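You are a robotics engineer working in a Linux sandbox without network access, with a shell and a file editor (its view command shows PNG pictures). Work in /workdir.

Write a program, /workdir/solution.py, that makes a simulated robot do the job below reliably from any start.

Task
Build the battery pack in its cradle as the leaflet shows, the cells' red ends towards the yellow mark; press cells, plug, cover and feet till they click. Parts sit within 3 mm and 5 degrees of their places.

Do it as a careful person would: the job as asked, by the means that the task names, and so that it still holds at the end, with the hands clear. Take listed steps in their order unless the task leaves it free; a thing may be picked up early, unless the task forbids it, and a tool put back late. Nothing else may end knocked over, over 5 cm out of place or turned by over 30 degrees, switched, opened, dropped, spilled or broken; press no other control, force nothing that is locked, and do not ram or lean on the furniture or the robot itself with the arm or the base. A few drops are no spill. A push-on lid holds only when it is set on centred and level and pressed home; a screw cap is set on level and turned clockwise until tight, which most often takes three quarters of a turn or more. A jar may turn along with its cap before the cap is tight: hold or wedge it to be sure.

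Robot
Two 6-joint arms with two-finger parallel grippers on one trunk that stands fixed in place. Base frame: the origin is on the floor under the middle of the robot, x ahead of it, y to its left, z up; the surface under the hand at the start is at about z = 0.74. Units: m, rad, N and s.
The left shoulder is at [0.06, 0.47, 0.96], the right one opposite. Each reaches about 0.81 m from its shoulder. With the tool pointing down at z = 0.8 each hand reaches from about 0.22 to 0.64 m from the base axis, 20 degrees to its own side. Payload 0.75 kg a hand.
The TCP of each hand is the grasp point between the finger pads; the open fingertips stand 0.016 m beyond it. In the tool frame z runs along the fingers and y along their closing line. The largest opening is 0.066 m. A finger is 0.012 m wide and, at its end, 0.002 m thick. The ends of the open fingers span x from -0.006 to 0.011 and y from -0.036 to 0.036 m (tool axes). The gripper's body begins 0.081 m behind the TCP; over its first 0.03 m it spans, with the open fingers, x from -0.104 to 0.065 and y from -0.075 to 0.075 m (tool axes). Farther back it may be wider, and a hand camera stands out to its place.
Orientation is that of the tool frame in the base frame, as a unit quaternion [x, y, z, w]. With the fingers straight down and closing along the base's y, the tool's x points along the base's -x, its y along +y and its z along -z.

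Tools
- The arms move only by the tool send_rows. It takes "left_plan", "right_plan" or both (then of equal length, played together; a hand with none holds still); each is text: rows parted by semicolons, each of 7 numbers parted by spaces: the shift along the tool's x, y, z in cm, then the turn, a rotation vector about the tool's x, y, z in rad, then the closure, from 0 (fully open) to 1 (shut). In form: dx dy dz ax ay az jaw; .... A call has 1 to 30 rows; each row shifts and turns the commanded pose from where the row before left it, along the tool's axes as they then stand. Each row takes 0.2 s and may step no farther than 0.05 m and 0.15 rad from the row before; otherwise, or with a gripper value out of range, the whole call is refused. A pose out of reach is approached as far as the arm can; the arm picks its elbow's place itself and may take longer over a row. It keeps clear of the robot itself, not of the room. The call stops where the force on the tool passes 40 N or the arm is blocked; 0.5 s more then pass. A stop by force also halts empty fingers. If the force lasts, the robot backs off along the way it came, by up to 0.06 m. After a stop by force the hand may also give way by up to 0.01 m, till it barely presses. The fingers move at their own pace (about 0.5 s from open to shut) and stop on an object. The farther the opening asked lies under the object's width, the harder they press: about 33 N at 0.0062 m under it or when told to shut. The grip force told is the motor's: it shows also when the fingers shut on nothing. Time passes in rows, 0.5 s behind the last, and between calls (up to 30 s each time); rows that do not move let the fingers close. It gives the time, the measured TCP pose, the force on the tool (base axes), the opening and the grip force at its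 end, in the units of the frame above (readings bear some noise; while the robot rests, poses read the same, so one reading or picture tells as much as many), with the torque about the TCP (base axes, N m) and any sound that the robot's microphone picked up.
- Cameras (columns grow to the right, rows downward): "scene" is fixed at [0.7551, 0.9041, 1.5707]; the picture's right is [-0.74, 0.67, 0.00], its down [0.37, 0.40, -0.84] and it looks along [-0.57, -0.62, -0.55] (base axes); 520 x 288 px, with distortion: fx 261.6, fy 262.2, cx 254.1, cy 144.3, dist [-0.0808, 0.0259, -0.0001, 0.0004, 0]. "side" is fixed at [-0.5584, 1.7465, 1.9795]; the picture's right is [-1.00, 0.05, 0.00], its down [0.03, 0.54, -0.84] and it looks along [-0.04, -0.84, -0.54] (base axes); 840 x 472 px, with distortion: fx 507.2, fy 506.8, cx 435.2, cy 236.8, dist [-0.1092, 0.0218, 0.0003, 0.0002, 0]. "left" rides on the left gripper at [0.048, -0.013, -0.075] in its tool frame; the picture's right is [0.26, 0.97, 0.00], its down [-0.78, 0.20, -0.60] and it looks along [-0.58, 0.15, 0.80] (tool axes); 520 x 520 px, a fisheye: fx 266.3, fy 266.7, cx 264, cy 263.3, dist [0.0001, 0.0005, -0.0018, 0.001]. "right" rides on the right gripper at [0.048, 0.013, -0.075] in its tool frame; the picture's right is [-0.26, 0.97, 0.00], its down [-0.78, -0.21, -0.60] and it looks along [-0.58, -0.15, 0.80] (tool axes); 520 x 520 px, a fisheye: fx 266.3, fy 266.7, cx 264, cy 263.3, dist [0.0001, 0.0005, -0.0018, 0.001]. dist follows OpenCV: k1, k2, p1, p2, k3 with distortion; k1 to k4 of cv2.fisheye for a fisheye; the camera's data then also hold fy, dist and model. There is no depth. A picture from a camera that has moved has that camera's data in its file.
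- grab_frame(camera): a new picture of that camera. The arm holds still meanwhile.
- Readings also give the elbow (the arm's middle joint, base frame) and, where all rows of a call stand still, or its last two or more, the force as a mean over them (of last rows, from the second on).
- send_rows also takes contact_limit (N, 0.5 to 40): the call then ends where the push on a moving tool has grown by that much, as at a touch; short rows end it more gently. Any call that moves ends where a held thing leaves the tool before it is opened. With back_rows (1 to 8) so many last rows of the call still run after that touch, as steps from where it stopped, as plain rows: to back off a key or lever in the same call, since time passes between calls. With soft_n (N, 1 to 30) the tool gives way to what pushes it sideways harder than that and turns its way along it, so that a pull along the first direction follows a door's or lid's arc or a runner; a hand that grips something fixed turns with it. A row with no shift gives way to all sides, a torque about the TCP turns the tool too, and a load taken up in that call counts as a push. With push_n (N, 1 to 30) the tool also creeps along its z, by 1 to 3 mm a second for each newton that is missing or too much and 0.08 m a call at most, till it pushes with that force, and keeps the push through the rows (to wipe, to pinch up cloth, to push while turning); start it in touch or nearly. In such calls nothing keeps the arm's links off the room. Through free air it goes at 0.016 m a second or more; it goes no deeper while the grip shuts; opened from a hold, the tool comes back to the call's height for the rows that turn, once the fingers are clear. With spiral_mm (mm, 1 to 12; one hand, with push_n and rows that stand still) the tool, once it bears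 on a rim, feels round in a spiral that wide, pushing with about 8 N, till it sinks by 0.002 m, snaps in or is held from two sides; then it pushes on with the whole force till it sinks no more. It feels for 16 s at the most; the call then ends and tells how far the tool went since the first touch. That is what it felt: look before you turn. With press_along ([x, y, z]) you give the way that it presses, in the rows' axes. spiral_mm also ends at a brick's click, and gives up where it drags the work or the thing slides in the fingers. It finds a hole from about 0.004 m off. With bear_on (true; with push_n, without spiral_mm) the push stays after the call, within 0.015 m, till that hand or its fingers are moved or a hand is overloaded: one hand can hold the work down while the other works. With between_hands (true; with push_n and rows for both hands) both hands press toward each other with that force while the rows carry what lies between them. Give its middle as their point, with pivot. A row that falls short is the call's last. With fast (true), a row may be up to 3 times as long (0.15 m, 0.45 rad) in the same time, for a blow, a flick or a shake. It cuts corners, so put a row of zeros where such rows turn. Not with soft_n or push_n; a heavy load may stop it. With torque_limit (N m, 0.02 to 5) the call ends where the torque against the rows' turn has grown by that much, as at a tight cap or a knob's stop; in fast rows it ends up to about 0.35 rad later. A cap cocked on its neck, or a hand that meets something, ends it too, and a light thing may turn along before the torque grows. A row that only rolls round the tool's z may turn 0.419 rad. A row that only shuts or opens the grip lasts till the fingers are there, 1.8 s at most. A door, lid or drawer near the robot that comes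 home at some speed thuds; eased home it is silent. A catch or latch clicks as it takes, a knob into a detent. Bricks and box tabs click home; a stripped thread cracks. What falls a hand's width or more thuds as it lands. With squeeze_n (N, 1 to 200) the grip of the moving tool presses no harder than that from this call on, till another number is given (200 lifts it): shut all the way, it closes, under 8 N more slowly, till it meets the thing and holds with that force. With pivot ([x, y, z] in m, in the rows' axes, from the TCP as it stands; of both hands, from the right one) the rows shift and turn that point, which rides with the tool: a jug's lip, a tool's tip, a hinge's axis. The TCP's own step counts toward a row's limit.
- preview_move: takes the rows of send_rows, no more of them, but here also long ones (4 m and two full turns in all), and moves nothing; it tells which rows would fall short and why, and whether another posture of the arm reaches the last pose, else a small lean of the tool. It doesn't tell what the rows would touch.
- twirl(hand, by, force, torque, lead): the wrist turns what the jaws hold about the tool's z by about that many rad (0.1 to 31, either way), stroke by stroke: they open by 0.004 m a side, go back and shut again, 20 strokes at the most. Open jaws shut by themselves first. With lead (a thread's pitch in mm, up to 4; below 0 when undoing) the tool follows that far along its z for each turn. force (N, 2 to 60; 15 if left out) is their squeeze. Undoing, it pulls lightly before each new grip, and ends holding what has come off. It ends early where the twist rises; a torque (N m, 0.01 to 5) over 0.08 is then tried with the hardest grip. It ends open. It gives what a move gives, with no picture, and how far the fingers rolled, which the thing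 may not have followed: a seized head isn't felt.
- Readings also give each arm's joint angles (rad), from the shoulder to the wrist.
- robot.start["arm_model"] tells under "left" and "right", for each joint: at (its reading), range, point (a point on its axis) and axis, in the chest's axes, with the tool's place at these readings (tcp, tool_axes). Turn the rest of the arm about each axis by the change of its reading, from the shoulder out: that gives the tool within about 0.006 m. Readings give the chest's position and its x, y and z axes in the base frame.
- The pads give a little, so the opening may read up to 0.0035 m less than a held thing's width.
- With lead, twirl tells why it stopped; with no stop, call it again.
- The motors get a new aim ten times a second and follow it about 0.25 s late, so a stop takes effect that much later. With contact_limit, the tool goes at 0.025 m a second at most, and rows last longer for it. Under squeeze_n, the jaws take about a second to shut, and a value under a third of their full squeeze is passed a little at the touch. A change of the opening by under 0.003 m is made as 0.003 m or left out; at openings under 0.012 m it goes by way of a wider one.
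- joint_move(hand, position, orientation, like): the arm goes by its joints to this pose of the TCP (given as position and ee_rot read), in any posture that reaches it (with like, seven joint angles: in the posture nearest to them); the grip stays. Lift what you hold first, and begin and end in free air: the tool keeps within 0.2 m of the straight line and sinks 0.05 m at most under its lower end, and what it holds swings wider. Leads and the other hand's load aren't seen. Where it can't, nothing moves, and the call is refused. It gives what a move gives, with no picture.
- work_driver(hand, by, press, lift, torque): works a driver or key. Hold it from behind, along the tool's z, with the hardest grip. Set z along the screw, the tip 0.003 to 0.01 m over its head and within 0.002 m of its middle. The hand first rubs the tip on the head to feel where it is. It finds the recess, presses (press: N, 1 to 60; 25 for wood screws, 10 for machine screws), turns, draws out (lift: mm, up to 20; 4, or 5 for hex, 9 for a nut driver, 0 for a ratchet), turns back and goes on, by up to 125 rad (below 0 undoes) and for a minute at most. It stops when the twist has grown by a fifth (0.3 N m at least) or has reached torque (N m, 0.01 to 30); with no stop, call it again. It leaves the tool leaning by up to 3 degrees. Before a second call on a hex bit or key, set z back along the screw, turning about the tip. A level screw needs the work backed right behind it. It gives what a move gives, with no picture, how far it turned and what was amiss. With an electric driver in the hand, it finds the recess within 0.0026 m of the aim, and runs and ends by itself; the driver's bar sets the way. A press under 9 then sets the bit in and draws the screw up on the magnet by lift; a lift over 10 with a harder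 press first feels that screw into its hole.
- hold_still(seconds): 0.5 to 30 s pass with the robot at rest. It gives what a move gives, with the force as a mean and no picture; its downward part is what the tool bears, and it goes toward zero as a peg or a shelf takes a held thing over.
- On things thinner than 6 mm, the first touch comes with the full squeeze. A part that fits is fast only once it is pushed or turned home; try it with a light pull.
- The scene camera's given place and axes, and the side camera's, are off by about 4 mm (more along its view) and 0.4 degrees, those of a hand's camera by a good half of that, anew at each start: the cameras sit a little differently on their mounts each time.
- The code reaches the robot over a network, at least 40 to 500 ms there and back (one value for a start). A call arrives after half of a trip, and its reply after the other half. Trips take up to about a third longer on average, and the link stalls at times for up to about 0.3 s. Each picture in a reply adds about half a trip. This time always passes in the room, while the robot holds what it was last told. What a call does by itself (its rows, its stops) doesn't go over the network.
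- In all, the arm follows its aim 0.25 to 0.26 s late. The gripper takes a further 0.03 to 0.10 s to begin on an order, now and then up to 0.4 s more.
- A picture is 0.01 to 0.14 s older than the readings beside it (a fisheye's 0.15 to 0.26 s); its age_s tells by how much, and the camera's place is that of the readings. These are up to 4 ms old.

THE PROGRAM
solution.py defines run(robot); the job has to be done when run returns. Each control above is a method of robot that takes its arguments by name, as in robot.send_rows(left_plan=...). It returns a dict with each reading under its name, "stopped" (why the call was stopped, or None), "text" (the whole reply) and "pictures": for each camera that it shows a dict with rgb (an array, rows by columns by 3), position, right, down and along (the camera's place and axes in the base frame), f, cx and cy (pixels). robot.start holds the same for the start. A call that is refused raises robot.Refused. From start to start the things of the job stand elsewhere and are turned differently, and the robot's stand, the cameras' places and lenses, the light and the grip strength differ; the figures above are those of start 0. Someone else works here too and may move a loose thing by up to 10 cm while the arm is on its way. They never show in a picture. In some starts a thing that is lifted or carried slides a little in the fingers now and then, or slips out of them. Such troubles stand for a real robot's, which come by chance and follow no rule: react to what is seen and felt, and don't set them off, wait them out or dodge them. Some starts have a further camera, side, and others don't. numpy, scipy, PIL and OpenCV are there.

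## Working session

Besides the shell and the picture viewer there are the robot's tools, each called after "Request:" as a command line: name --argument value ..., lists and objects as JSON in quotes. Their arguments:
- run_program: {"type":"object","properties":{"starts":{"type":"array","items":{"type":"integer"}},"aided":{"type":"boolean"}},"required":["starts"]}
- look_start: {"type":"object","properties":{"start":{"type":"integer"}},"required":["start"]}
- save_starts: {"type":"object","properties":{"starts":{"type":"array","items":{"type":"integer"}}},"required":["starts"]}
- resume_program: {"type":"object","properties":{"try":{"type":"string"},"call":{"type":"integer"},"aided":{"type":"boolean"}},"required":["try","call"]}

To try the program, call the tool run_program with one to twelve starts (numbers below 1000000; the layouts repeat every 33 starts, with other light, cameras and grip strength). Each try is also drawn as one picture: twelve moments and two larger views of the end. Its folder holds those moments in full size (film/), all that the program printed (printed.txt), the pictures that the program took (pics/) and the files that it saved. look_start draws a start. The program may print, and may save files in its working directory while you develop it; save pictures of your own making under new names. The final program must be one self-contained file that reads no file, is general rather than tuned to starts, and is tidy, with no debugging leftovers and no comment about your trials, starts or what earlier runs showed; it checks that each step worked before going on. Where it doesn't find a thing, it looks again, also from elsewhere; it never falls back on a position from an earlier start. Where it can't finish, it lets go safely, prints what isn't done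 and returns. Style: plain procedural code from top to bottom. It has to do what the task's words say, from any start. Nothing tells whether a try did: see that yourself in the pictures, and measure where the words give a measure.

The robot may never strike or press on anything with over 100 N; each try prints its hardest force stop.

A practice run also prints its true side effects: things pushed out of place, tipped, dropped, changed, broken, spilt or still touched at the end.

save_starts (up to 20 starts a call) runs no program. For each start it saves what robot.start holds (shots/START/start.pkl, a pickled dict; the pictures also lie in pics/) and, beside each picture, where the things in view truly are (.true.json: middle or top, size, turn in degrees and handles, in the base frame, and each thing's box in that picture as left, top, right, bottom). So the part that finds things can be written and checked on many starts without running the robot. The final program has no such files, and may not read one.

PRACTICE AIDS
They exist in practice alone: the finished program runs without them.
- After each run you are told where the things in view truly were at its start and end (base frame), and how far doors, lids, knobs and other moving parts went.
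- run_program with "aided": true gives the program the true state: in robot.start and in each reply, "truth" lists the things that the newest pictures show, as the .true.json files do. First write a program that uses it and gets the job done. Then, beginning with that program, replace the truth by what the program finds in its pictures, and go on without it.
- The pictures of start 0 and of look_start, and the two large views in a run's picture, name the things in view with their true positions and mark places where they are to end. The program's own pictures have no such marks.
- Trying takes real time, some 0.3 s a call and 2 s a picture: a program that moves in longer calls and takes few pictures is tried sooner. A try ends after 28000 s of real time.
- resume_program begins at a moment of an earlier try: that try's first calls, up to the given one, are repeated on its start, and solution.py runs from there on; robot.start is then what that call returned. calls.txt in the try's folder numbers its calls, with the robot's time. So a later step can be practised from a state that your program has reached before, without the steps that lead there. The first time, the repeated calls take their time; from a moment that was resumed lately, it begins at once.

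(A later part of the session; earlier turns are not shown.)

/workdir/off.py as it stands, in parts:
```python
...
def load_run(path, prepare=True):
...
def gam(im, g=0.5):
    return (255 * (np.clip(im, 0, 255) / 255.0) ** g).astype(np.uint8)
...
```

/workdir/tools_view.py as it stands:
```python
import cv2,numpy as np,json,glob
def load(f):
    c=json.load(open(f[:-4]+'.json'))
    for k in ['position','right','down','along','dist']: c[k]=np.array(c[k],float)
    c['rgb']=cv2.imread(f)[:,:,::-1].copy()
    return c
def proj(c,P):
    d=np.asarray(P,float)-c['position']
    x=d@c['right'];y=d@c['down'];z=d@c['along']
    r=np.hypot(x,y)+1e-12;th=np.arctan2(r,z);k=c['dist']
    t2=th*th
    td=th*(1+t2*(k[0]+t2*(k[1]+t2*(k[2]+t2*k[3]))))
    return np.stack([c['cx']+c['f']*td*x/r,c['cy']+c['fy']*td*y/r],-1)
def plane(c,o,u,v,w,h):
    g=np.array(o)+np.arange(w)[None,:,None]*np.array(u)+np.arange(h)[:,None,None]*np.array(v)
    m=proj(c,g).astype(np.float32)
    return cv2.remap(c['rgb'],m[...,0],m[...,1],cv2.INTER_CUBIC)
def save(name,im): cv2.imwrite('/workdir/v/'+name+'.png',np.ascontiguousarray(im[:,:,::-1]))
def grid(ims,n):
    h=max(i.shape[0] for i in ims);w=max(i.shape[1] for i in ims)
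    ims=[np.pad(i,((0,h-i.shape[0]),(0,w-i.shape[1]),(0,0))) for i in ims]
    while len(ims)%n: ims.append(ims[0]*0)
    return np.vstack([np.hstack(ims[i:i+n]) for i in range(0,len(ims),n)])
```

Request:
run_program --starts '[173,181,183,188,189,193,194,195,196,197,198,199]'

```text
start 173: the program ran to its end; ended at 1503 s after 869 calls; force stops 1, the hardest at 40 N; side effects: none; picture: runs/042_start173/film.png
truly, at the start (base frame, m): battery shell middle [0.466, 0.287, 0.747], turned 161.0 degrees; protection board middle [0.383, 0.06, 0.753], turned -93.0 degrees; battery cell middle [0.428, 0.018, 0.749], turned 110.0 degrees; battery cell middle [0.327, -0.195, 0.749], turned -167.0 degrees; battery cell middle [0.444, 0.102, 0.754], turned 168.0 degrees; battery cell middle [0.51, -0.031, 0.755], turned -91.0 degrees; battery cell middle [0.516, 0.131, 0.755], turned 108.0 degrees; battery cell middle [0.56, 0.048, 0.749], turned -129.0 degrees; plug block middle [0.569, -0.029, 0.748], turned 33.0 degrees; battery cover middle [0.434, -0.12, 0.75], turned -3.0 degrees; rubber foot middle [0.538, -0.275, 0.746], turned 140.0 degrees; rubber foot middle [0.55, -0.192, 0.746], turned 32.0 degrees; cell holder middle [0.344, 0.062, 0.745], turned -93.0 degrees; laptop drive middle [0.492, 0.425, 0.795], turned -125.0 degrees; drive holder middle [0.492, 0.425, 0.753], turned -125.0 degrees; leaflet middle [0.721, 0.001, 0.873], turned -93.0 degrees
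truly, at the end (base frame, m): battery shell middle [0.492, 0.05, 0.753], turned -90.0 degrees; protection board middle [0.493, 0.059, 0.758], turned -90.0 degrees; battery cell middle [0.478, 0.129, 0.758], turned -91.0 degrees; battery cell middle [0.478, 0.059, 0.758], turned -91.0 degrees; battery cell middle [0.507, 0.059, 0.758], turned -90.0 degrees; battery cell middle [0.507, -0.011, 0.758], turned -90.0 degrees; battery cell middle [0.507, 0.129, 0.759], turned -90.0 degrees; battery cell middle [0.478, -0.011, 0.758], turned -90.0 degrees; plug block middle [0.492, -0.06, 0.759], turned -90.0 degrees; battery cover middle [0.492, 0.059, 0.763], turned 90.0 degrees; rubber foot middle [0.493, 0.137, 0.777], turned 90.0 degrees; rubber foot middle [0.492, -0.019, 0.777], turned 89.0 degrees; laptop drive middle [0.492, 0.425, 0.795], turned -125.0 degrees; dusty fan middle [0.447, -0.42, 0.746], turned -78.0 degrees; thumb nut middle [0.49, -0.548, 0.781], turned -90.0 degrees; drive holder middle [0.492, 0.425, 0.753], turned -125.0 degrees
S1116112 S1116112 sh+ ce+ ce+ ce+ ce+ ce- anchor spiral S1116112 ce- anchor spiral anchor spiral GONE GONE S1116112out ce- anchor spiral S1116112out sh- S1116112 sh+ ce+ ce+ bo+ pl+ co+ anchor spiral fo+ fo+ S1116112 clicks 10 cpu 171

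start 181: the program ran to its end; ended at 786 s after 460 calls; force stops 0; side effects: none; picture: runs/042_start181/film.png
truly, at the start (base frame, m): battery shell middle [0.438, 0.206, 0.747], turned 1.0 degrees; protection board middle [0.36, -0.005, 0.753], turned -85.0 degrees; battery cell middle [0.567, 0.075, 0.749], turned 111.0 degrees; battery cell middle [0.32, 0.268, 0.749], turned 13.0 degrees; battery cell middle [0.437, -0.084, 0.753], turned -163.0 degrees; battery cell middle [0.303, 0.103, 0.753], turned -98.0 degrees; battery cell middle [0.275, -0.212, 0.749], turned -90.0 degrees; battery cell middle [0.553, -0.081, 0.752], turned -36.0 degrees; plug block middle [0.507, -0.323, 0.748], turned -87.0 degrees; battery cover middle [0.457, -0.237, 0.75], turned 5.0 degrees; rubber foot middle [0.424, -0.306, 0.746], turned -143.0 degrees; rubber foot middle [0.557, -0.141, 0.746], turned 170.0 degrees; laptop drive middle [0.492, 0.375, 0.795], turned -125.0 degrees; cell holder middle [0.321, -0.008, 0.745], turned -85.0 degrees; drive holder middle [0.492, 0.375, 0.753], turned -125.0 degrees; leaflet middle [0.73, 0.111, 0.873], turned -99.0 degrees
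truly, at the end (base frame, m): battery shell middle [0.492, 0.0, 0.753], turned -90.0 degrees; battery cell middle [0.477, 0.079, 0.758], turned -91.0 degrees; battery cell middle [0.507, 0.01, 0.759], turned -89.0 degrees; battery cell middle [0.507, -0.06, 0.758], turned -90.0 degrees; battery cell middle [0.506, 0.08, 0.758], turned -90.0 degrees; battery cell middle [0.478, 0.009, 0.758], turned -90.0 degrees; battery cell middle [0.478, -0.061, 0.758], turned -89.0 degrees; plug block middle [0.493, -0.11, 0.759], turned -90.0 degrees; battery cover middle [0.492, 0.009, 0.763], turned -90.0 degrees; rubber foot middle [0.493, -0.069, 0.777], turned 90.0 degrees; rubber foot middle [0.492, 0.087, 0.777], turned -90.0 degrees; laptop drive middle [0.492, 0.375, 0.795], turned -125.0 degrees; dusty fan middle [0.447, -0.47, 0.746], turned -78.0 degrees; green network lead middle [0.465, 0.515, 0.743]; drive holder middle [0.492, 0.375, 0.753], turned -125.0 degrees; thumb nut middle [0.49, -0.598, 0.781], turned -90.0 degrees
S1116112 S1116112 sh+ ce+ ce+ ce+ ce+ ce+ ce+ bo+ anchor spiral pl+ anchor spiral co+ fo+ fo+ S1116112 clicks 10 cpu 77

start 183: the program ran to its end; ended at 1110 s after 642 calls; force stops 0; side effects: none; picture: runs/042_start183/film.png
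truly, at the start (base frame, m): battery shell middle [0.509, 0.236, 0.747], turned 174.0 degrees; protection board middle [0.442, 0.0, 0.753], turned -90.0 degrees; battery cell middle [0.523, 0.049, 0.755], turned -56.0 degrees; battery cell middle [0.422, 0.134, 0.749], turned 1.0 degrees; battery cell middle [0.57, 0.181, 0.749], turned 153.0 degrees; battery cell middle [0.616, -0.147, 0.749], turned 52.0 degrees; battery cell middle [0.342, -0.037, 0.749], turned 91.0 degrees; battery cell middle [0.643, -0.319, 0.749], turned -85.0 degrees; plug block middle [0.453, -0.361, 0.748], turned 12.0 degrees; battery cover middle [0.501, -0.208, 0.75], turned 0.0 degrees; rubber foot middle [0.421, -0.152, 0.746], turned 168.0 degrees; rubber foot middle [0.544, -0.307, 0.746], turned -26.0 degrees; cell holder middle [0.403, 0.0, 0.745], turned -90.0 degrees; laptop drive middle [0.542, 0.375, 0.795], turned -125.0 degrees; drive holder middle [0.542, 0.375, 0.753], turned -125.0 degrees; leaflet middle [0.778, 0.119, 0.873], turned -95.0 degrees
truly, at the end (base frame, m): battery shell middle [0.542, -0.001, 0.753], turned -90.0 degrees; protection board middle [0.542, 0.008, 0.758], turned -90.0 degrees; battery cell middle [0.557, 0.078, 0.758], turned -90.0 degrees; battery cell middle [0.528, 0.078, 0.759], turned -91.0 degrees; battery cell middle [0.528, 0.008, 0.758], turned -91.0 degrees; battery cell middle [0.528, -0.062, 0.758], turned -91.0 degrees; battery cell middle [0.557, -0.062, 0.758], turned -90.0 degrees; battery cell middle [0.557, 0.008, 0.759], turned -91.0 degrees; plug block middle [0.542, -0.111, 0.759], turned -89.0 degrees; battery cover middle [0.542, 0.008, 0.763], turned -90.0 degrees; rubber foot middle [0.542, -0.07, 0.777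], turned 90.0 degrees; rubber foot middle [0.542, 0.086, 0.777], turned 90.0 degrees; dusty fan middle [0.497, -0.47, 0.746], turned -78.0 degrees; laptop drive middle [0.542, 0.375, 0.795], turned -125.0 degrees; green network lead middle [0.516, 0.515, 0.743]; drive holder middle [0.542, 0.375, 0.753], turned -125.0 degrees
S1116112 S1116112 sh+ ce+ ce+ ce+ ce+ ce+ ce+ anchor spiral S1116112 bo+ anchor spiral pl+ anchor spiral co+ fo+ anchor spiral tips+ S1116112 fo+ S1116112 clicks 10 cpu 108

start 188: the program ran to its end; ended at 1028 s after 506 calls; force stops 0; side effects: none; picture: runs/042_start188/film.png
truly, at the start (base frame, m): battery shell middle [0.427, 0.249, 0.747], turned 10.0 degrees; protection board middle [0.392, 0.0, 0.753], turned -90.0 degrees; battery cell middle [0.468, 0.052, 0.755], turned -77.0 degrees; battery cell middle [0.489, -0.037, 0.755], turned -74.0 degrees; battery cell middle [0.554, 0.138, 0.749], turned -81.0 degrees; battery cell middle [0.561, 0.037, 0.749], turned -108.0 degrees; battery cell middle [0.291, 0.008, 0.749], turned 81.0 degrees; battery cell middle [0.377, 0.149, 0.749], turned -179.0 degrees; plug block middle [0.544, -0.274, 0.748], turned -111.0 degrees; battery cover middle [0.427, -0.188, 0.75], turned 8.0 degrees; rubber foot middle [0.442, -0.104, 0.746], turned -77.0 degrees; rubber foot middle [0.48, -0.291, 0.746], turned 38.0 degrees; cell holder middle [0.353, 0.0, 0.745], turned -90.0 degrees; laptop drive middle [0.492, 0.375, 0.795], turned -125.0 degrees; drive holder middle [0.492, 0.375, 0.753], turned -125.0 degrees
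truly, at the end (base frame, m): battery shell middle [0.492, 0.0, 0.753], turned -90.0 degrees; protection board middle [0.492, 0.009, 0.758], turned -90.0 degrees; battery cell middle [0.507, -0.061, 0.758], turned -90.0 degrees; battery cell middle [0.478, -0.061, 0.758], turned -90.0 degrees; battery cell middle [0.507, 0.079, 0.758], turned -90.0 degrees; battery cell middle [0.478, 0.009, 0.759], turned -91.0 degrees; battery cell middle [0.478, 0.079, 0.758], turned -91.0 degrees; battery cell middle [0.507, 0.009, 0.758], turned -91.0 degrees; plug block middle [0.492, -0.111, 0.759], turned -90.0 degrees; battery cover middle [0.492, 0.009, 0.763], turned -90.0 degrees; rubber foot middle [0.492, -0.069, 0.777], turned -90.0 degrees; rubber foot middle [0.493, 0.087, 0.777], turned 90.0 degrees; laptop drive middle [0.492, 0.375, 0.795], turned -125.0 degrees; dusty fan middle [0.447, -0.47, 0.746], turned -78.0 degrees; green network lead middle [0.466, 0.515, 0.743]; drive holder middle [0.492, 0.375, 0.753], turned -125.0 degrees
S1116112 S1116112 sh+ ce+ ce+ ce+ S1116112 ce+ ce+ ce+ bo+ anchor spiral anchor spiral tips+ S1116112 pl+ co+ fo+ fo+ S1116112 clicks 10 cpu 102

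start 189: the program ran to its end; ended at 982 s after 571 calls; force stops 0; side effects: none; picture: runs/042_start189/film.png
truly, at the start (base frame, m): battery shell middle [0.465, 0.177, 0.747], turned 5.0 degrees; protection board middle [0.429, -0.036, 0.753], turned -104.0 degrees; battery cell middle [0.357, -0.015, 0.753], turned 165.0 degrees; battery cell middle [0.403, 0.127, 0.749], turned -164.0 degrees; battery cell middle [0.612, 0.062, 0.749], turned 122.0 degrees; battery cell middle [0.522, 0.066, 0.755], turned -126.0 degrees; battery cell middle [0.516, -0.037, 0.755], turned 25.0 degrees; battery cell middle [0.626, -0.203, 0.749], turned -87.0 degrees; plug block middle [0.605, -0.284, 0.748], turned 60.0 degrees; battery cover middle [0.487, -0.205, 0.75], turned 2.0 degrees; rubber foot middle [0.498, -0.34, 0.746], turned -157.0 degrees; rubber foot middle [0.481, -0.27, 0.746], turned -2.0 degrees; cell holder middle [0.391, -0.027, 0.745], turned -104.0 degrees; laptop drive middle [0.542, 0.375, 0.795], turned -125.0 degrees; drive holder middle [0.542, 0.375, 0.753], turned -125.0 degrees
truly, at the end (base frame, m): battery shell middle [0.542, 0.001, 0.753], turned -90.0 degrees; protection board middle [0.542, 0.01, 0.758], turned -90.0 degrees; battery cell middle [0.556, 0.01, 0.759], turned -90.0 degrees; battery cell middle [0.556, 0.08, 0.759], turned -90.0 degrees; battery cell middle [0.527, 0.08, 0.758], turned -91.0 degrees; battery cell middle [0.527, 0.01, 0.759], turned -90.0 degrees; battery cell middle [0.556, -0.06, 0.759], turned -90.0 degrees; battery cell middle [0.527, -0.06, 0.759], turned -89.0 degrees; plug block middle [0.542, -0.11, 0.759], turned -90.0 degrees; battery cover middle [0.542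, 0.01, 0.763], turned 90.0 degrees; rubber foot middle [0.542, 0.088, 0.777], turned 90.0 degrees; rubber foot middle [0.542, -0.068, 0.777], turned 90.0 degrees; laptop drive middle [0.542, 0.375, 0.795], turned -125.0 degrees; dusty fan middle [0.497, -0.47, 0.746], turned -78.0 degrees; green network lead middle [0.516, 0.515, 0.743]; drive holder middle [0.542, 0.375, 0.753], turned -125.0 degrees
S1116112 S1116112 sh+ ce+ ce+ ce+ ce+ ce+ ce+ anchor spiral bo+ tips+ pl+ co+ fo+ fo+ S1116112 clicks 10 cpu 90

start 193: the program ran to its end; ended at 947 s after 559 calls; force stops 0; side effects: none; picture: runs/042_start193/film.png
truly, at the start (base frame, m): battery shell middle [0.429, 0.29, 0.747], turned 1.0 degrees; protection board middle [0.38, 0.093, 0.753], turned -85.0 degrees; battery cell middle [0.322, 0.216, 0.752], turned -41.0 degrees; battery cell middle [0.456, 0.159, 0.755], turned -172.0 degrees; battery cell middle [0.485, 0.084, 0.755], turned -118.0 degrees; battery cell middle [0.617, -0.025, 0.749], turned -108.0 degrees; battery cell middle [0.589, 0.086, 0.749], turned 108.0 degrees; battery cell middle [0.544, 0.192, 0.753], turned -146.0 degrees; plug block middle [0.351, -0.206, 0.748], turned -3.0 degrees; battery cover middle [0.53, -0.163, 0.75], turned 124.0 degrees; rubber foot middle [0.35, -0.144, 0.746], turned 43.0 degrees; rubber foot middle [0.341, -0.075, 0.746], turned -24.0 degrees; laptop drive middle [0.492, 0.475, 0.795], turned -125.0 degrees; cell holder middle [0.341, 0.09, 0.745], turned -85.0 degrees; drive holder middle [0.492, 0.475, 0.753], turned -125.0 degrees; green plug middle [0.542, 0.569, 0.746], turned -90.0 degrees
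truly, at the end (base frame, m): battery shell middle [0.492, 0.1, 0.753], turned -90.0 degrees; protection board middle [0.492, 0.109, 0.758], turned 90.0 degrees; battery cell middle [0.507, 0.109, 0.758], turned -91.0 degrees; battery cell middle [0.478, 0.179, 0.758], turned -90.0 degrees; battery cell middle [0.507, 0.039, 0.758], turned -90.0 degrees; battery cell middle [0.478, 0.109, 0.758], turned -90.0 degrees; battery cell middle [0.478, 0.039, 0.759], turned -90.0 degrees; battery cell middle [0.507, 0.179, 0.759], turned -90.0 degrees; plug block middle [0.492, -0.011, 0.759], turned -90.0 degrees; battery cover middle [0.492, 0.109, 0.763], turned 90.0 degrees; rubber foot middle [0.492, 0.187, 0.777], turned 90.0 degrees; rubber foot middle [0.492, 0.031, 0.777], turned -90.0 degrees; laptop drive middle [0.492, 0.475, 0.795], turned -125.0 degrees; dusty fan middle [0.447, -0.37, 0.746], turned -78.0 degrees; thumb nut middle [0.49, -0.498, 0.781], turned -90.0 degrees; clamp bar middle [0.49, -0.528, 0.777], turned -90.0 degrees
S1116112 S1116112 sh+ ce+ ce+ slip S1116112 ce+ ce+ ce+ ce+ bo+ pl+ co+ fo+ fo+ S1116112 clicks 10 cpu 99

start 194: the program ran to its end; ended at 906 s after 545 calls; force stops 0; side effects: none; picture: runs/042_start194/film.png
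truly, at the start (base frame, m): battery shell middle [0.476, 0.268, 0.747], turned -27.0 degrees; protection board middle [0.392, 0.05, 0.753], turned -90.0 degrees; battery cell middle [0.435, -0.058, 0.749], turned -104.0 degrees; battery cell middle [0.559, 0.097, 0.749], turned 118.0 degrees; battery cell middle [0.479, 0.103, 0.755], turned 100.0 degrees; battery cell middle [0.325, 0.073, 0.755], turned -143.0 degrees; battery cell middle [0.426, -0.329, 0.749], turned 141.0 degrees; battery cell middle [0.326, -0.134, 0.749], turned -167.0 degrees; plug block middle [0.563, -0.008, 0.748], turned -48.0 degrees; battery cover middle [0.467, -0.165, 0.75], turned -13.0 degrees; rubber foot middle [0.669, -0.25, 0.746], turned 59.0 degrees; rubber foot middle [0.429, -0.249, 0.746], turned -157.0 degrees; cell holder middle [0.353, 0.05, 0.745], turned -90.0 degrees; dusty fan middle [0.447, -0.42, 0.746], turned -78.0 degrees; laptop drive middle [0.492, 0.425, 0.795], turned -125.0 degrees; thumb nut middle [0.49, -0.548, 0.781], turned -90.0 degrees
truly, at the end (base frame, m): battery shell middle [0.492, 0.05, 0.753], turned -90.0 degrees; protection board middle [0.491, 0.059, 0.758], turned -90.0 degrees; battery cell middle [0.477, 0.129, 0.759], turned -90.0 degrees; battery cell middle [0.477, 0.059, 0.758], turned -90.0 degrees; battery cell middle [0.506, 0.129, 0.758], turned -90.0 degrees; battery cell middle [0.506, 0.059, 0.759], turned -90.0 degrees; battery cell middle [0.506, -0.011, 0.758], turned -90.0 degrees; battery cell middle [0.477, -0.011, 0.758], turned -90.0 degrees; plug block middle [0.491, -0.061, 0.759], turned -90.0 degrees; battery cover middle [0.492, 0.059, 0.763], turned 90.0 degrees; rubber foot middle [0.492, 0.137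, 0.777], turned -91.0 degrees; rubber foot middle [0.492, -0.019, 0.777], turned 89.0 degrees; laptop drive middle [0.492, 0.425, 0.795], turned -125.0 degrees; dusty fan middle [0.447, -0.42, 0.746], turned -78.0 degrees; thumb nut middle [0.49, -0.548, 0.781], turned -90.0 degrees; drive holder middle [0.492, 0.425, 0.753], turned -125.0 degrees
S1116112 S1116112 sh+ ce+ ce+ ce+ ce+ ce+ slip S1116112 ce- ce+ bo+ pl+ co+ anchor spiral fo+ anchor spiral fo+ S1116112 clicks 10 cpu 102

start 195: the program ran to its end; ended at 845 s after 485 calls; force stops 0; side effects: none; picture: runs/042_start195/film.png
truly, at the start (base frame, m): battery shell middle [0.498, 0.171, 0.747], turned -8.0 degrees; protection board middle [0.439, -0.045, 0.753], turned -89.0 degrees; battery cell middle [0.621, 0.1, 0.749], turned -48.0 degrees; battery cell middle [0.426, -0.169, 0.753], turned -99.0 degrees; battery cell middle [0.529, -0.027, 0.755], turned 134.0 degrees; battery cell middle [0.473, -0.139, 0.749], turned 86.0 degrees; battery cell middle [0.394, -0.066, 0.753], turned -131.0 degrees; battery cell middle [0.709, -0.3, 0.749], turned 109.0 degrees; plug block middle [0.496, -0.323, 0.748], turned 105.0 degrees; battery cover middle [0.505, -0.261, 0.75], turned 1.0 degrees; rubber foot middle [0.607, -0.199, 0.746], turned -121.0 degrees; cell holder middle [0.4, -0.045, 0.745], turned -89.0 degrees; dusty fan middle [0.497, -0.52, 0.746], turned -78.0 degrees; laptop drive middle [0.542, 0.325, 0.795], turned -125.0 degrees
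truly, at the end (base frame, m): battery shell middle [0.542, -0.049, 0.753], turned -90.0 degrees; protection board middle [0.542, -0.04, 0.758], turned -90.0 degrees; battery cell middle [0.527, 0.03, 0.758], turned -91.0 degrees; battery cell middle [0.527, -0.11, 0.758], turned -90.0 degrees; battery cell middle [0.556, -0.04, 0.758], turned -90.0 degrees; battery cell middle [0.556, -0.11, 0.758], turned -90.0 degrees; battery cell middle [0.556, 0.03, 0.758], turned -91.0 degrees; battery cell middle [0.527, -0.04, 0.758], turned -90.0 degrees; plug block middle [0.542, -0.16, 0.759], turned -90.0 degrees; battery cover middle [0.542, -0.04, 0.763], turned 90.0 degrees; rubber foot middle [0.542, -0.118, 0.777], turned -90.0 degrees; rubber foot middle [0.542, 0.038, 0.777], turned 90.0 degrees; dusty fan middle [0.497, -0.52, 0.746], turned -78.0 degrees; green network lead middle [0.516, 0.465, 0.743]; laptop drive middle [0.542, 0.325, 0.795], turned -125.0 degrees; drive holder middle [0.542, 0.325, 0.753], turned -125.0 degrees
S1116112 S1116112 sh+ ce+ ce+ ce+ ce+ ce+ ce+ bo+ pl+ co+ fo+ fo+ S1116112 clicks 10 cpu 76

start 196: the program ran to its end; ended at 782 s after 471 calls; force stops 0; side effects: none; picture: runs/042_start196/film.png
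truly, at the start (base frame, m): battery shell middle [0.423, 0.125, 0.747], turned -8.0 degrees; protection board middle [0.314, -0.125, 0.753], turned -83.0 degrees; battery cell middle [0.531, -0.065, 0.749], turned -77.0 degrees; battery cell middle [0.443, -0.162, 0.755], turned -150.0 degrees; battery cell middle [0.42, -0.046, 0.755], turned 150.0 degrees; battery cell middle [0.397, 0.085, 0.749], turned 2.0 degrees; battery cell middle [0.544, -0.183, 0.749], turned 136.0 degrees; battery cell middle [0.35, -0.46, 0.749], turned 134.0 degrees; plug block middle [0.279, -0.305, 0.748], turned 17.0 degrees; battery cover middle [0.425, -0.331, 0.75], turned 5.0 degrees; rubber foot middle [0.373, -0.232, 0.746], turned -59.0 degrees; rubber foot middle [0.54, -0.397, 0.746], turned -30.0 degrees; cell holder middle [0.275, -0.13, 0.745], turned -83.0 degrees; laptop drive middle [0.442, 0.275, 0.795], turned -125.0 degrees; drive holder middle [0.442, 0.275, 0.753], turned -125.0 degrees; dusty fan middle [0.397, -0.57, 0.746], turned -78.0 degrees
truly, at the end (base frame, m): battery shell middle [0.442, -0.099, 0.753], turned -90.0 degrees; protection board middle [0.442, -0.09, 0.758], turned 90.0 degrees; battery cell middle [0.427, -0.16, 0.758], turned -90.0 degrees; battery cell middle [0.456, -0.09, 0.758], turned -90.0 degrees; battery cell middle [0.427, -0.02, 0.758], turned -90.0 degrees; battery cell middle [0.456, -0.16, 0.759], turned -90.0 degrees; battery cell middle [0.427, -0.09, 0.759], turned -90.0 degrees; plug block middle [0.442, -0.21, 0.759], turned -90.0 degrees; battery cover middle [0.442, -0.09, 0.763], turned -90.0 degrees; rubber foot middle [0.442, -0.168, 0.777], turned 89.0 degrees; rubber foot middle [0.442, -0.012, 0.777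], turned 90.0 degrees; green network lead middle [0.416, 0.415, 0.743]; dusty fan middle [0.397, -0.57, 0.746], turned -78.0 degrees; laptop drive middle [0.442, 0.275, 0.795], turned -125.0 degrees; green plug middle [0.492, 0.461, 0.746], turned -90.0 degrees; green plug middle [0.492, 0.369, 0.746], turned -90.0 degrees
S1116112 S1116112 S1116112 sh+ ce+ ce+ ce+ ce+ ce+ ce+ bo+ pl+ co+ S1116112 fo+ fo+ S1116112 clicks 10 cpu 100

start 197: the program ran to its end; ended at 954 s after 518 calls; force stops 0; side effects: none; picture: runs/042_start197/film.png
truly, at the start (base frame, m): battery shell middle [0.448, 0.13, 0.747], turned -179.0 degrees; protection board middle [0.369, -0.06, 0.753], turned -83.0 degrees; battery cell middle [0.31, -0.017, 0.753], turned 118.0 degrees; battery cell middle [0.473, -0.184, 0.755], turned -16.0 degrees; battery cell middle [0.524, 0.034, 0.755], turned 26.0 degrees; battery cell middle [0.581, -0.056, 0.749], turned 67.0 degrees; battery cell middle [0.398, -0.014, 0.749], turned 118.0 degrees; battery cell middle [0.551, -0.274, 0.749], turned -169.0 degrees; plug block middle [0.308, -0.459, 0.748], turned -155.0 degrees; battery cover middle [0.407, -0.347, 0.75], turned 71.0 degrees; rubber foot middle [0.42, -0.117, 0.746], turned -79.0 degrees; rubber foot middle [0.558, -0.386, 0.746], turned -109.0 degrees; cell holder middle [0.33, -0.064, 0.745], turned -83.0 degrees; laptop drive middle [0.492, 0.325, 0.795], turned -125.0 degrees; drive holder middle [0.492, 0.325, 0.753], turned -125.0 degrees; dusty fan middle [0.447, -0.52, 0.746], turned -78.0 degrees
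truly, at the end (base frame, m): battery shell middle [0.492, -0.049, 0.753], turned -90.0 degrees; protection board middle [0.492, -0.041, 0.758], turned -90.0 degrees; battery cell middle [0.506, 0.03, 0.758], turned -90.0 degrees; battery cell middle [0.506, -0.04, 0.758], turned -90.0 degrees; battery cell middle [0.478, -0.11, 0.758], turned -90.0 degrees; battery cell middle [0.477, 0.03, 0.759], turned -90.0 degrees; battery cell middle [0.507, -0.11, 0.759], turned -89.0 degrees; battery cell middle [0.477, -0.04, 0.758], turned -89.0 degrees; plug block middle [0.492, -0.16, 0.759], turned -90.0 degrees; battery cover middle [0.492, -0.04, 0.763], turned -90.0 degrees; rubber foot middle [0.492, -0.118, 0.777], turned 90.0 degrees; rubber foot middle [0.492, 0.038, 0.777], turned -90.0 degrees; dusty fan middle [0.447, -0.52, 0.746], turned -78.0 degrees; green network lead middle [0.466, 0.465, 0.743]; laptop drive middle [0.492, 0.325, 0.795], turned -125.0 degrees; drive holder middle [0.492, 0.325, 0.753], turned -125.0 degrees
S1116112 S1116112 sh+ ce+ ce+ ce+ ce+ ce+ ce+ anchor spiral bo+ pl+ co+ S1116112 fo+ fo+ S1116112 clicks 10 cpu 97

start 198: the program ran to its end; ended at 772 s after 471 calls; force stops 0; side effects: none; picture: runs/042_start198/film.png
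truly, at the start (base frame, m): battery shell middle [0.398, 0.11, 0.747], turned 3.0 degrees; protection board middle [0.388, -0.068, 0.753], turned -88.0 degrees; battery cell middle [0.566, -0.193, 0.749], turned 171.0 degrees; battery cell middle [0.542, -0.063, 0.754], turned -2.0 degrees; battery cell middle [0.565, -0.127, 0.749], turned -102.0 degrees; battery cell middle [0.43, -0.151, 0.752], turned -153.0 degrees; battery cell middle [0.303, -0.258, 0.749], turned -77.0 degrees; battery cell middle [0.411, -0.024, 0.749], turned -66.0 degrees; plug block middle [0.549, -0.521, 0.748], turned -95.0 degrees; battery cover middle [0.41, -0.347, 0.75], turned -86.0 degrees; rubber foot middle [0.436, -0.083, 0.746], turned -33.0 degrees; dusty fan middle [0.447, -0.57, 0.746], turned -78.0 degrees; thumb nut middle [0.49, -0.698, 0.781], turned -90.0 degrees; cell holder middle [0.349, -0.07, 0.745], turned -88.0 degrees; clamp bar middle [0.49, -0.728, 0.777], turned -90.0 degrees; thumb nut middle [0.49, -0.758, 0.781], turned -90.0 degrees
truly, at the end (base frame, m): battery shell middle [0.492, -0.1, 0.753], turned -90.0 degrees; battery cell middle [0.477, -0.091, 0.759], turned -89.0 degrees; battery cell middle [0.506, -0.021, 0.758], turned -89.0 degrees; battery cell middle [0.478, -0.161, 0.758], turned -90.0 degrees; battery cell middle [0.506, -0.091, 0.758], turned -90.0 degrees; battery cell middle [0.477, -0.021, 0.758], turned -89.0 degrees; plug block middle [0.493, -0.211, 0.759], turned -90.0 degrees; battery cover middle [0.492, -0.091, 0.763], turned 90.0 degrees; rubber foot middle [0.492, -0.169, 0.777], turned 91.0 degrees; rubber foot middle [0.492, -0.013, 0.777], turned -90.0 degrees; green network lead middle [0.466, 0.415,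 0.743]; laptop drive middle [0.492, 0.275, 0.795], turned -125.0 degrees; dusty fan middle [0.447, -0.57, 0.746], turned -78.0 degrees; drive holder middle [0.492, 0.275, 0.753], turned -125.0 degrees; green plug middle [0.542, 0.461, 0.746], turned -90.0 degrees; green plug middle [0.542, 0.369, 0.746], turned -90.0 degrees
S1116112 S1116112 sh+ ce+ ce+ ce+ ce+ ce+ ce+ bo+ tips+ pl+ co+ fo+ fo+ S1116112 clicks 10 cpu 89

start 199: the program ran to its end; ended at 1084 s after 523 calls; force stops 0; side effects: none; picture: runs/042_start199/film.png
truly, at the start (base frame, m): battery shell middle [0.51, 0.308, 0.747], turned 8.0 degrees; protection board middle [0.389, 0.042, 0.753], turned -89.0 degrees; battery cell middle [0.474, 0.083, 0.755], turned 110.0 degrees; battery cell middle [0.34, 0.169, 0.752], turned -127.0 degrees; battery cell middle [0.48, -0.011, 0.755], turned -127.0 degrees; battery cell middle [0.546, 0.081, 0.753], turned 151.0 degrees; battery cell middle [0.345, -0.312, 0.749], turned -48.0 degrees; battery cell middle [0.344, -0.059, 0.753], turned -179.0 degrees; plug block middle [0.665, -0.259, 0.748], turned -136.0 degrees; battery cover middle [0.441, -0.163, 0.75], turned -3.0 degrees; rubber foot middle [0.429, -0.07, 0.746], turned 1.0 degrees; rubber foot middle [0.584, -0.055, 0.746], turned -75.0 degrees; cell holder middle [0.35, 0.041, 0.745], turned -89.0 degrees; dusty fan middle [0.447, -0.42, 0.746], turned -78.0 degrees; laptop drive middle [0.492, 0.425, 0.795], turned -125.0 degrees; leaflet middle [0.732, 0.02, 0.873], turned -83.0 degrees
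truly, at the end (base frame, m): battery shell middle [0.493, 0.05, 0.753], turned -90.0 degrees; protection board middle [0.493, 0.058, 0.758], turned -90.0 degrees; battery cell middle [0.507, 0.129, 0.759], turned -90.0 degrees; battery cell middle [0.507, 0.059, 0.758], turned -90.0 degrees; battery cell middle [0.507, -0.011, 0.758], turned -90.0 degrees; battery cell middle [0.478, 0.059, 0.758], turned -91.0 degrees; battery cell middle [0.478, -0.011, 0.759], turned -90.0 degrees; battery cell middle [0.478, 0.129, 0.758], turned -90.0 degrees; plug block middle [0.493, -0.061, 0.759], turned -88.0 degrees; battery cover middle [0.493, 0.059, 0.763], turned 90.0 degrees; rubber foot middle [0.493, -0.019, 0.777], turned 90.0 degrees; rubber foot middle [0.492, 0.137, 0.777], turned -89.0 degrees; laptop drive middle [0.492, 0.425, 0.795], turned -125.0 degrees; dusty fan middle [0.447, -0.42, 0.746], turned -78.0 degrees; thumb nut middle [0.49, -0.548, 0.781], turned -90.0 degrees; drive holder middle [0.492, 0.425, 0.753], turned -125.0 degrees
S1116112 S1116112 sh+ ce+ ce+ ce+ ce+ ce+ ce+ bo+ S1116112 anchor spiral pl+ co+ fo+ fo+ S1116112 clicks 10 cpu 101
```

```bash
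cd /workdir && cp -r src bak/src_042; cat b0.txt; n=$(grep -n "PUT cell False" runs/042_start173/notes.txt | head -1 | cut -d: -f1); cut -c1-150 runs/042_start173/notes.txt | grep -v "track\|SAID stop" | awk '/PLAN cell/{c++} c>=9' | head -120
```

```text
0 0 ok ce>1 ce>1 ce>2 sh>6 sh:5 24s
0 3 ok ce>2 sh>10 sh:6 9s
0 5 ok ce>1 ce>2 sh>8 sh:6 13s
0 13 ok ce>2 ce>2 ce>4 ce>15 sh>14 sh:11 18s
0 14 ok ce>2 ce>2 ce>3 fo>41 sh>2 sh:1 17s
0 18 ok ce>4 sh>33 sh:8 8s
0 19 ok ce>1 ce>1 sh>12 sh:7 10s
0 20 ok ce>1 ce>2 ce>2 sh>4 sh:1 15s
0 24 ok ce>3 ce>3 sh>4 sh:3 16s
0 30 ok ce>3 sh>11 sh:6 30s
0 32 ok ce>1 ce>3 sh>4 sh:3 41s
1 1 ok ce>2 ce>3 ce>3 sh>5 sh:0 15s
1 3 ok ce>2 sh>9 sh:6 8s
1 5 ok ce>1 ce>2 sh>5 sh:4 11s
1 7 ok ce>1 ce>2 ce>2 ce>3 sh>7 sh:2 19s
1 11 ok ce>2 ce>3 ce>3 ce>3 sh>17 sh:13 25s
1 13 ok ce>2 ce>2 ce>3 ce>18 sh:13 21s
1 18 ok ce>4 sh>28 sh:3 9s
1 19 ok ce>1 ce>1 sh>7 sh:4 9s
1 20 ok ce>1 ce>2 ce>2 sh>4 sh:3 14s
1 23 ok ce>3 ce>2 sh>2 sh:0 12s
1 24 ok ce>4 ce>4 sh>5 sh:4 15s
1 25 ok ce>2 ce>2 ce>3 fo>3 sh>3 sh:2 20s
1 30 ok ce>3 sh>11 sh:6 12s
1 32 ok ce>1 ce>3 sh>5 sh:3 12s
2 0 ok ce>1 ce>2 ce>2 sh>5 sh:4 22s
2 3 ok ce>2 sh>7 sh:3 11s
2 5 ok ce>1 ce>2 sh>5 sh:4 18s
2 7 ok ce>1 ce>2 ce>2 ce>2 sh>10 sh:3 32s
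2 11 ok ce>3 ce>2 ce>3 ce>3 sh>7 sh:5 32s
2 13 ok ce>2 ce>2 ce>4 ce>9 sh>12 sh:9 35s
2 15 ok ce>2 ce>4 sh>6 sh:2 16s
[456|68] PLAN cell right seat1 cost 1.0 lean 6 9 from [ 328.5 -197.2  747.2] to [478.9 -12.  757.6]
[466|69]  settle [ 2.  -1.1 -0.2] [0.1 0.2 0.2]
[468|70]  settle [ 0.4 -0.2  0.3] [-0.2  0.1  0.1]
[473|70]  settle [-0.5  0.5  0.7] [0.1 0.1 0.3]
[476|71]  grip True [ 0.5  0.2  0.3 -0.   0.7 -0.8] [(47, 1.0), (44, 0.94)] w 17.0
[476|71] TAKE True [14.3 -0.  -2.8  5.8 -0.1 -0.6]
[480|72]  grip True [ 0.2  0.1  0.5 -0.   0.2 -0.2] [(35, 0.74), (34, 0.72), (18, 0.38), (14, 0.29), (34, 0.72), (35, 0.74), (17, 0.38), (13, 0.3)] w 
[480|72]  station [-0.3  0.5  0.2  0.   0.   0. ] play [ 0.4  0.3 -0. ] [(93, 0.95), (95, 0.89)]
[482|72]  settle [0.3 0.2 1.5] [-0.1  0.1  0.2]
[482|73]  grip True [ 0.1 -0.2  0.1  0.  -0.1  0.4] [(41, 0.87), (41, 0.87)] w 17.0
[482|73]  station [-0.5  0.   0.1 -0.   0.   0. ] play [0. 0. 0.] [(88, 0.96), (68, 0.99)]
[487|73]  settle [0.6 0.1 2. ] [ 0.  -0.1 -0.1]
[490|73]   push 3 [-1.3  1.6  8.7] 9.2
[492|73]   push 8 [0.4 0.9 4.3] 14.1
[493|73]   push 14 [0.3 0.8 3.8] 18.1
[495|73]   push 20 [0.3 1.2 0.1] 24.5
[495|73] LOWER True clicks 0
[497|73]  jaw 22.0 22.0
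[500|74]  station [-0.3  1.1  0.5 -0.   0.  -0. ] play [0.1 0.9 0. ] [(170, 0.93), (197, 0.96)]
[500|74]  offset [ 1.8 -0.6  8.1 -0.   5.7  0.4] 76 0.89
[500|74] HOME True False
[500|74] PUT cell False
[500|74] PLAN cell right seat1 cost 1.2 lean 11 9 from [479.4 -14.2 765.7] to [480.  -12.5 757.6]
[504|75]  settle [0.2 0.6 6. ] [ 0.3 -0.2 -0.1]
[508|76]  settle [ 0.6 -0.  -0.6] [-0.1 -0.   0.1]
[510|76]  settle [ 0.6 -0.1  0.2] [-0.1 -0.1 -0.1]
[512|77]  grip True [ 0.3 -0.7 -0.9 -0.   0.1  0.8] [(31, 0.66), (38, 0.81), (12, 0.27), (14, 0.32), (32, 0.71), (38, 0.81), (28, 0.68), (17, 0.41)] w
[512|77] TAKE True [14.1  0.5 -3.5  5.6  0.7 -1.2]
[515|78]  grip True [-0.2 -0.1 -0.3  0.  -0.1  0.5] [(34, 0.71), (42, 0.89), (17, 0.35), (10, 0.21), (36, 0.77), (42, 0.89), (42, 0.89), (4, 0.11)] w 
[515|78]  station [-0.5  0.1  0.3  0.  -0.   0.1] play [0. 0. 0.] [(94, 0.98), (25, 0.4)]
[516|78]  settle [-0.3 -0.6  1.7] [-0.1  0.   0.3]
[516|79]  grip True [-0.8  0.7 -3.   0.  -1.5 -0.9] [(34, 0.71), (43, 0.9)] w 16.1
[516|79]  station [-0.7  0.1 -0.1 -0.   0.1  0. ] play [0. 0. 0.] [(90, 0.96), (21, 0.36)]
[519|79]  settle [0.3 0.1 0.7] [ 0.2 -0.1 -0.2]
[522|79]   push 3 [-1.7 -1.4  7.2] 12.3
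[524|79]   push 8 [-1.8 -1.3  7.2] 13.7
[525|79]   push 14 [-1.9 -1.3  7. ] 19.7
[527|79]   push 20 [-1.9 -1.2  6.9] 27.6
[534|79]   FELT stopped in row 2 (right hand): the force on the tool passed its limit at 40 N (the readings are from after the stop); the commanded po
[534|79]   SAID the right tool went since the first touch: [0.0008, -0.0016, -0.0005]
[534|79] ANCHOR right [477.6 -20.5 781.1]
[535|79]   push spiral [ 1.8 -1.1  5.9] 0
[536|79]   push 3 [ 1.6 -0.9  5.7] 10.5
[538|79]   push 8 [ 1.6 -0.8  5.6] 16.1
[540|79]   push 14 [ 1.7 -0.9  5.5] 20.0
[541|79]   push 20 [ 1.5 -0.5  5.2] 30.4
[541|79] LOWER True clicks 0
[543|79]  jaw 40.0 39.7
[546|80]  station [-0.5  0.5  1.5  0.1  0.1  0. ] play [-0.  -0.1  0. ] [(177, 0.97), (194, 0.93)]
[546|80]  offset [ 0.2 -1.   8.9 -0.1 -1.4 -1.2] 69 0.81
[546|80] HOME True False
[564|88] SURVEY 1116112
[576|88] PUT cell False
[576|88] PLAN cell left seat0 cost 1.3 lean 23 11 from [477.2 -12.4 761.3] to [479.4  57.6 757.6]
[583|89]  settle [ 1.1  1.4 -0. ] [ 0.4 -0.1  0.3]
[585|90]  settle [ 0.9 -0.3  1.6] [-0.3  0.1  0.2]
[591|90]  settle [ 1.3 -0.8  1.4] [-0.1 -0.2 -0.1]
[593|90]  jaw 23.0 25.1
[597|91]  grip True [ 1.3  0.1 -1.5  0.  -5.7  1.1] [(29, 0.6), (45, 0.92)] w 17.0
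[597|91] TAKE True [-10.2   0.1  -6.8  -1.8  -0.1  -4.5]
[600|92]  grip True [-0.1 -0.1  0.2 -0.   0.7 -0.9] [(43, 0.88), (44, 0.9)] w 17.0
[600|92]  station [ 0.2  0.3  0.9  0.  -0.   0.1] play [0. 0. 0.] [(68, 0.85), (21, 0.23)]
[602|92]  settle [ 1.8 -1.   1.6] [-0.1 -0.3 -0.1]
[602|93]  grip True [-0.1 -0.1  0.3  0.   4.8 -0. ] [(22, 0.45), (39, 0.81)] w 17.0
[602|93]  station [-0.  -0.3 -0.1 -0.  -0.1  0.2] play [-0.1  0.3  0.1] [(56, 0.78), (28, 0.56)]
[607|93]  settle [ 0.3 -0.5  0.7] [-0.2 -0.2 -0.1]
[611|93]   push 3 [ 3.2  2.7 15. ] 6.1
[612|93]   push 8 [ 2.6  2.3 12.8] 8.8
[629|93]   SAID the left tool went since the first touch: [-0.0016, -0.0006, -0.0042]
[629|93] ANCHOR left [479.9  58.9 775.8]
[630|93]   push spiral [2.8 0.1 8.7] 0
[631|93]   push 3 [2.  0.1 8.3] 4.6
[633|93]   push 8 [1.9 0.2 8.2] 11.0
[635|93] LOWER False clicks 0
[635|94]  grip True [-0.4  0.   0.5 -0.  -4.9  0.1] [(30, 0.61), (43, 0.88)] w 17.0
[635|94]  station [ 0.1 -0.5  0.9 -0.   0.   0. ] play [0. 0. 0.] [(71, 1.0), (17, 0.34)]
[638|94]  settle [0.5 0.9 0.2] [0.2 0.1 0.1]
[638|95]  grip True [-0.1  0.   0.1  0.   0.1  0. ] [(44, 0.9), (45, 0.9)] w 17.0
[638|95]  station [ 0.2 -0.4  0.6 -0.   0.  -0. ] play [0. 0. 0.] [(72, 1.0), (21, 0.42)]
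[639|95]  settle [ 0.4 -0.6  0.6] [-0.  -0.1 -0.2]
[642|95]   push 3 [0.9 1.  8.7] 7.1
[644|95]   push 8 [1.  1.4 8.3] 16.4
[660|95]   SAID the left tool went since the first touch: [0.0029, 0.0015, -0.0003]
[660|95] ANCHOR left [483.5  61.1 776. ]
[661|95]   push spiral [-0.4  3.8  8.2] 0
[663|95]   push 3 [-0.3  4.2  8.1] 10.9
[664|95]   push 8 [-0.2  4.3  8. ] 15.7
[666|95] LOWER False clicks 0
[666|96]  grip True [-0.  -0.   0.   0.  -0.3  0. ] [(45, 0.92), (44, 0.9)] w 17.0
[666|96]  station [ 0.1 -0.5  0.7 -0.   0.   0.1] play [0. 0. 0.] [(63, 0.86), (23, 0.29)]
[668|96]  settle [-0.2  1.7 -1.1] [ 0.3 -0.   0. ]
[668|97]  grip True [ 0.   0.1  0.   0.   0.  -0. ] [(45, 0.9), (45, 0.9)] w 17.0
[668|97]  station None play [0. 0. 0.] [(70, 0.99), (2, 0.04)]
[668|97] LOWER False clicks 0
[668|98]  grip True [ 0.  -0.  -0.1  0.  -0.1 -0. ] [(45, 0.9), (45, 0.9)] w 17.0
[668|98]  station None play [0. 0. 0.] [(69, 0.96), (0, 0.0)]
[668|98] LOWER False clicks 0
[672|99]  grip True [ 0.3  0.  -1.  -0.  -2.7 -0.4] [(34, 0.68), (43, 0.86)] w 17.0
[676|99]   push 2.0 [72.3 -3.1  2. ] 3.7
[678|99]  jaw 22.0 22.0
[698|108] SURVEY 1116112out
[718|108] PUT cell False
[718|108] PLAN shell left seat0 cost 0.1 lean 3 6 from [496.1 127.1 751.7] to [493.9  57.6 744.9]
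[725|109]  settle [ 0.1 -0.7  1. ] [ 0.1 -0.   0.1]
[728|110]  settle [0.3 0.1 0.4] [-0.2  0.2 -0. ]
[729|110]  settle [-0.6  0.3  0.3] [-0.1 -0.2 -0.1]
[732|111]  grip True [ 0.5 -0.2 -1.1 -0.3 -0.2  0.1] [(134, 1.0), (134, 1.0)] w 57.3
[732|111] TAKE True [ 3.7  0.2  2.5 -5.1  0.2  3. ]
[736|112]  grip True [ 0.   0.  -0.  -0.3 -0.   0. ] [(136, 1.0), (136, 1.0)] w 57.3
[736|112]  station [0. 0. 0. 0. 0. 0.] play [0. 0. 0.] [(0, 0.0)]
[737|112]  settle [ 0.5 -0.5  0.2] [-0.2 -0.  -0. ]
[737|113]  grip True [ 0.3 -0.   0.2 -0.1 -4.  -0.1] [(87, 0.7), (105, 0.95)] w 57.3
[737|113]  station [-0.1 -0.5  0.4 -0.  -0.  -0.1] play [0. 0. 0.] [(72, 0.95)]
[743|113]  settle [ 0.4 -0.3  1.2] [-0.1 -0.2  0.1]
[746|113]   push 3 [ 1.1  1.9 12. ] 10.5
[748|113]   push 8 [ 1.   1.7 11.9] 15.6
[765|113]   SAID the left tool went since the first touch: [0.0024, 0.0003, -0.0009]
[765|113] ANCHOR left [497.4  62.8 774.6]
[766|113]   push spiral [-0.6  3.  13.2] 0
[767|113]   push 3 [-0.8  2.2 10.8] 9.6
```

```bash
cd /workdir && cat > t.py <<'EOF'
from off import *
d = load_run('runs/042_start173')
ims = []
for i in (73, 74, 76, 77, 78, 80, 90, 91):
    p = d['pics'][i]
    im = cv2.resize(gam(p['rgb'][120:400, 100:420], 0.7), None, fx=1.5, fy=1.5, interpolation=cv2.INTER_CUBIC)
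    cv2.putText(im, str(i), (5, 25), 0, 0.8, (255, 255, 0), 2); ims.append(im)
save('a', np.vstack([np.hstack(ims[:4]), np.hstack(ims[4:])]))
EOF
./py t.py; cut -c1-150 runs/042_start173/notes.txt | grep "track" | sed -n '/|75]/,/|90]/p'
```

```text
[502|75]  track True [ 0.1  0.   0.9  0.  -0.3  0.4] 76 0.89
[504|76]  track True [ 0.5  0.  -0.   0.  -0.3  0.1] 76 0.89
[582|89]  track True [-1.  -0.9  1.8 -0.   0.8 -0.1] 79 0.93
[583|90]  track True [-0.7 -0.5  0.3 -0.   0.4  0.1] 80 0.94
```

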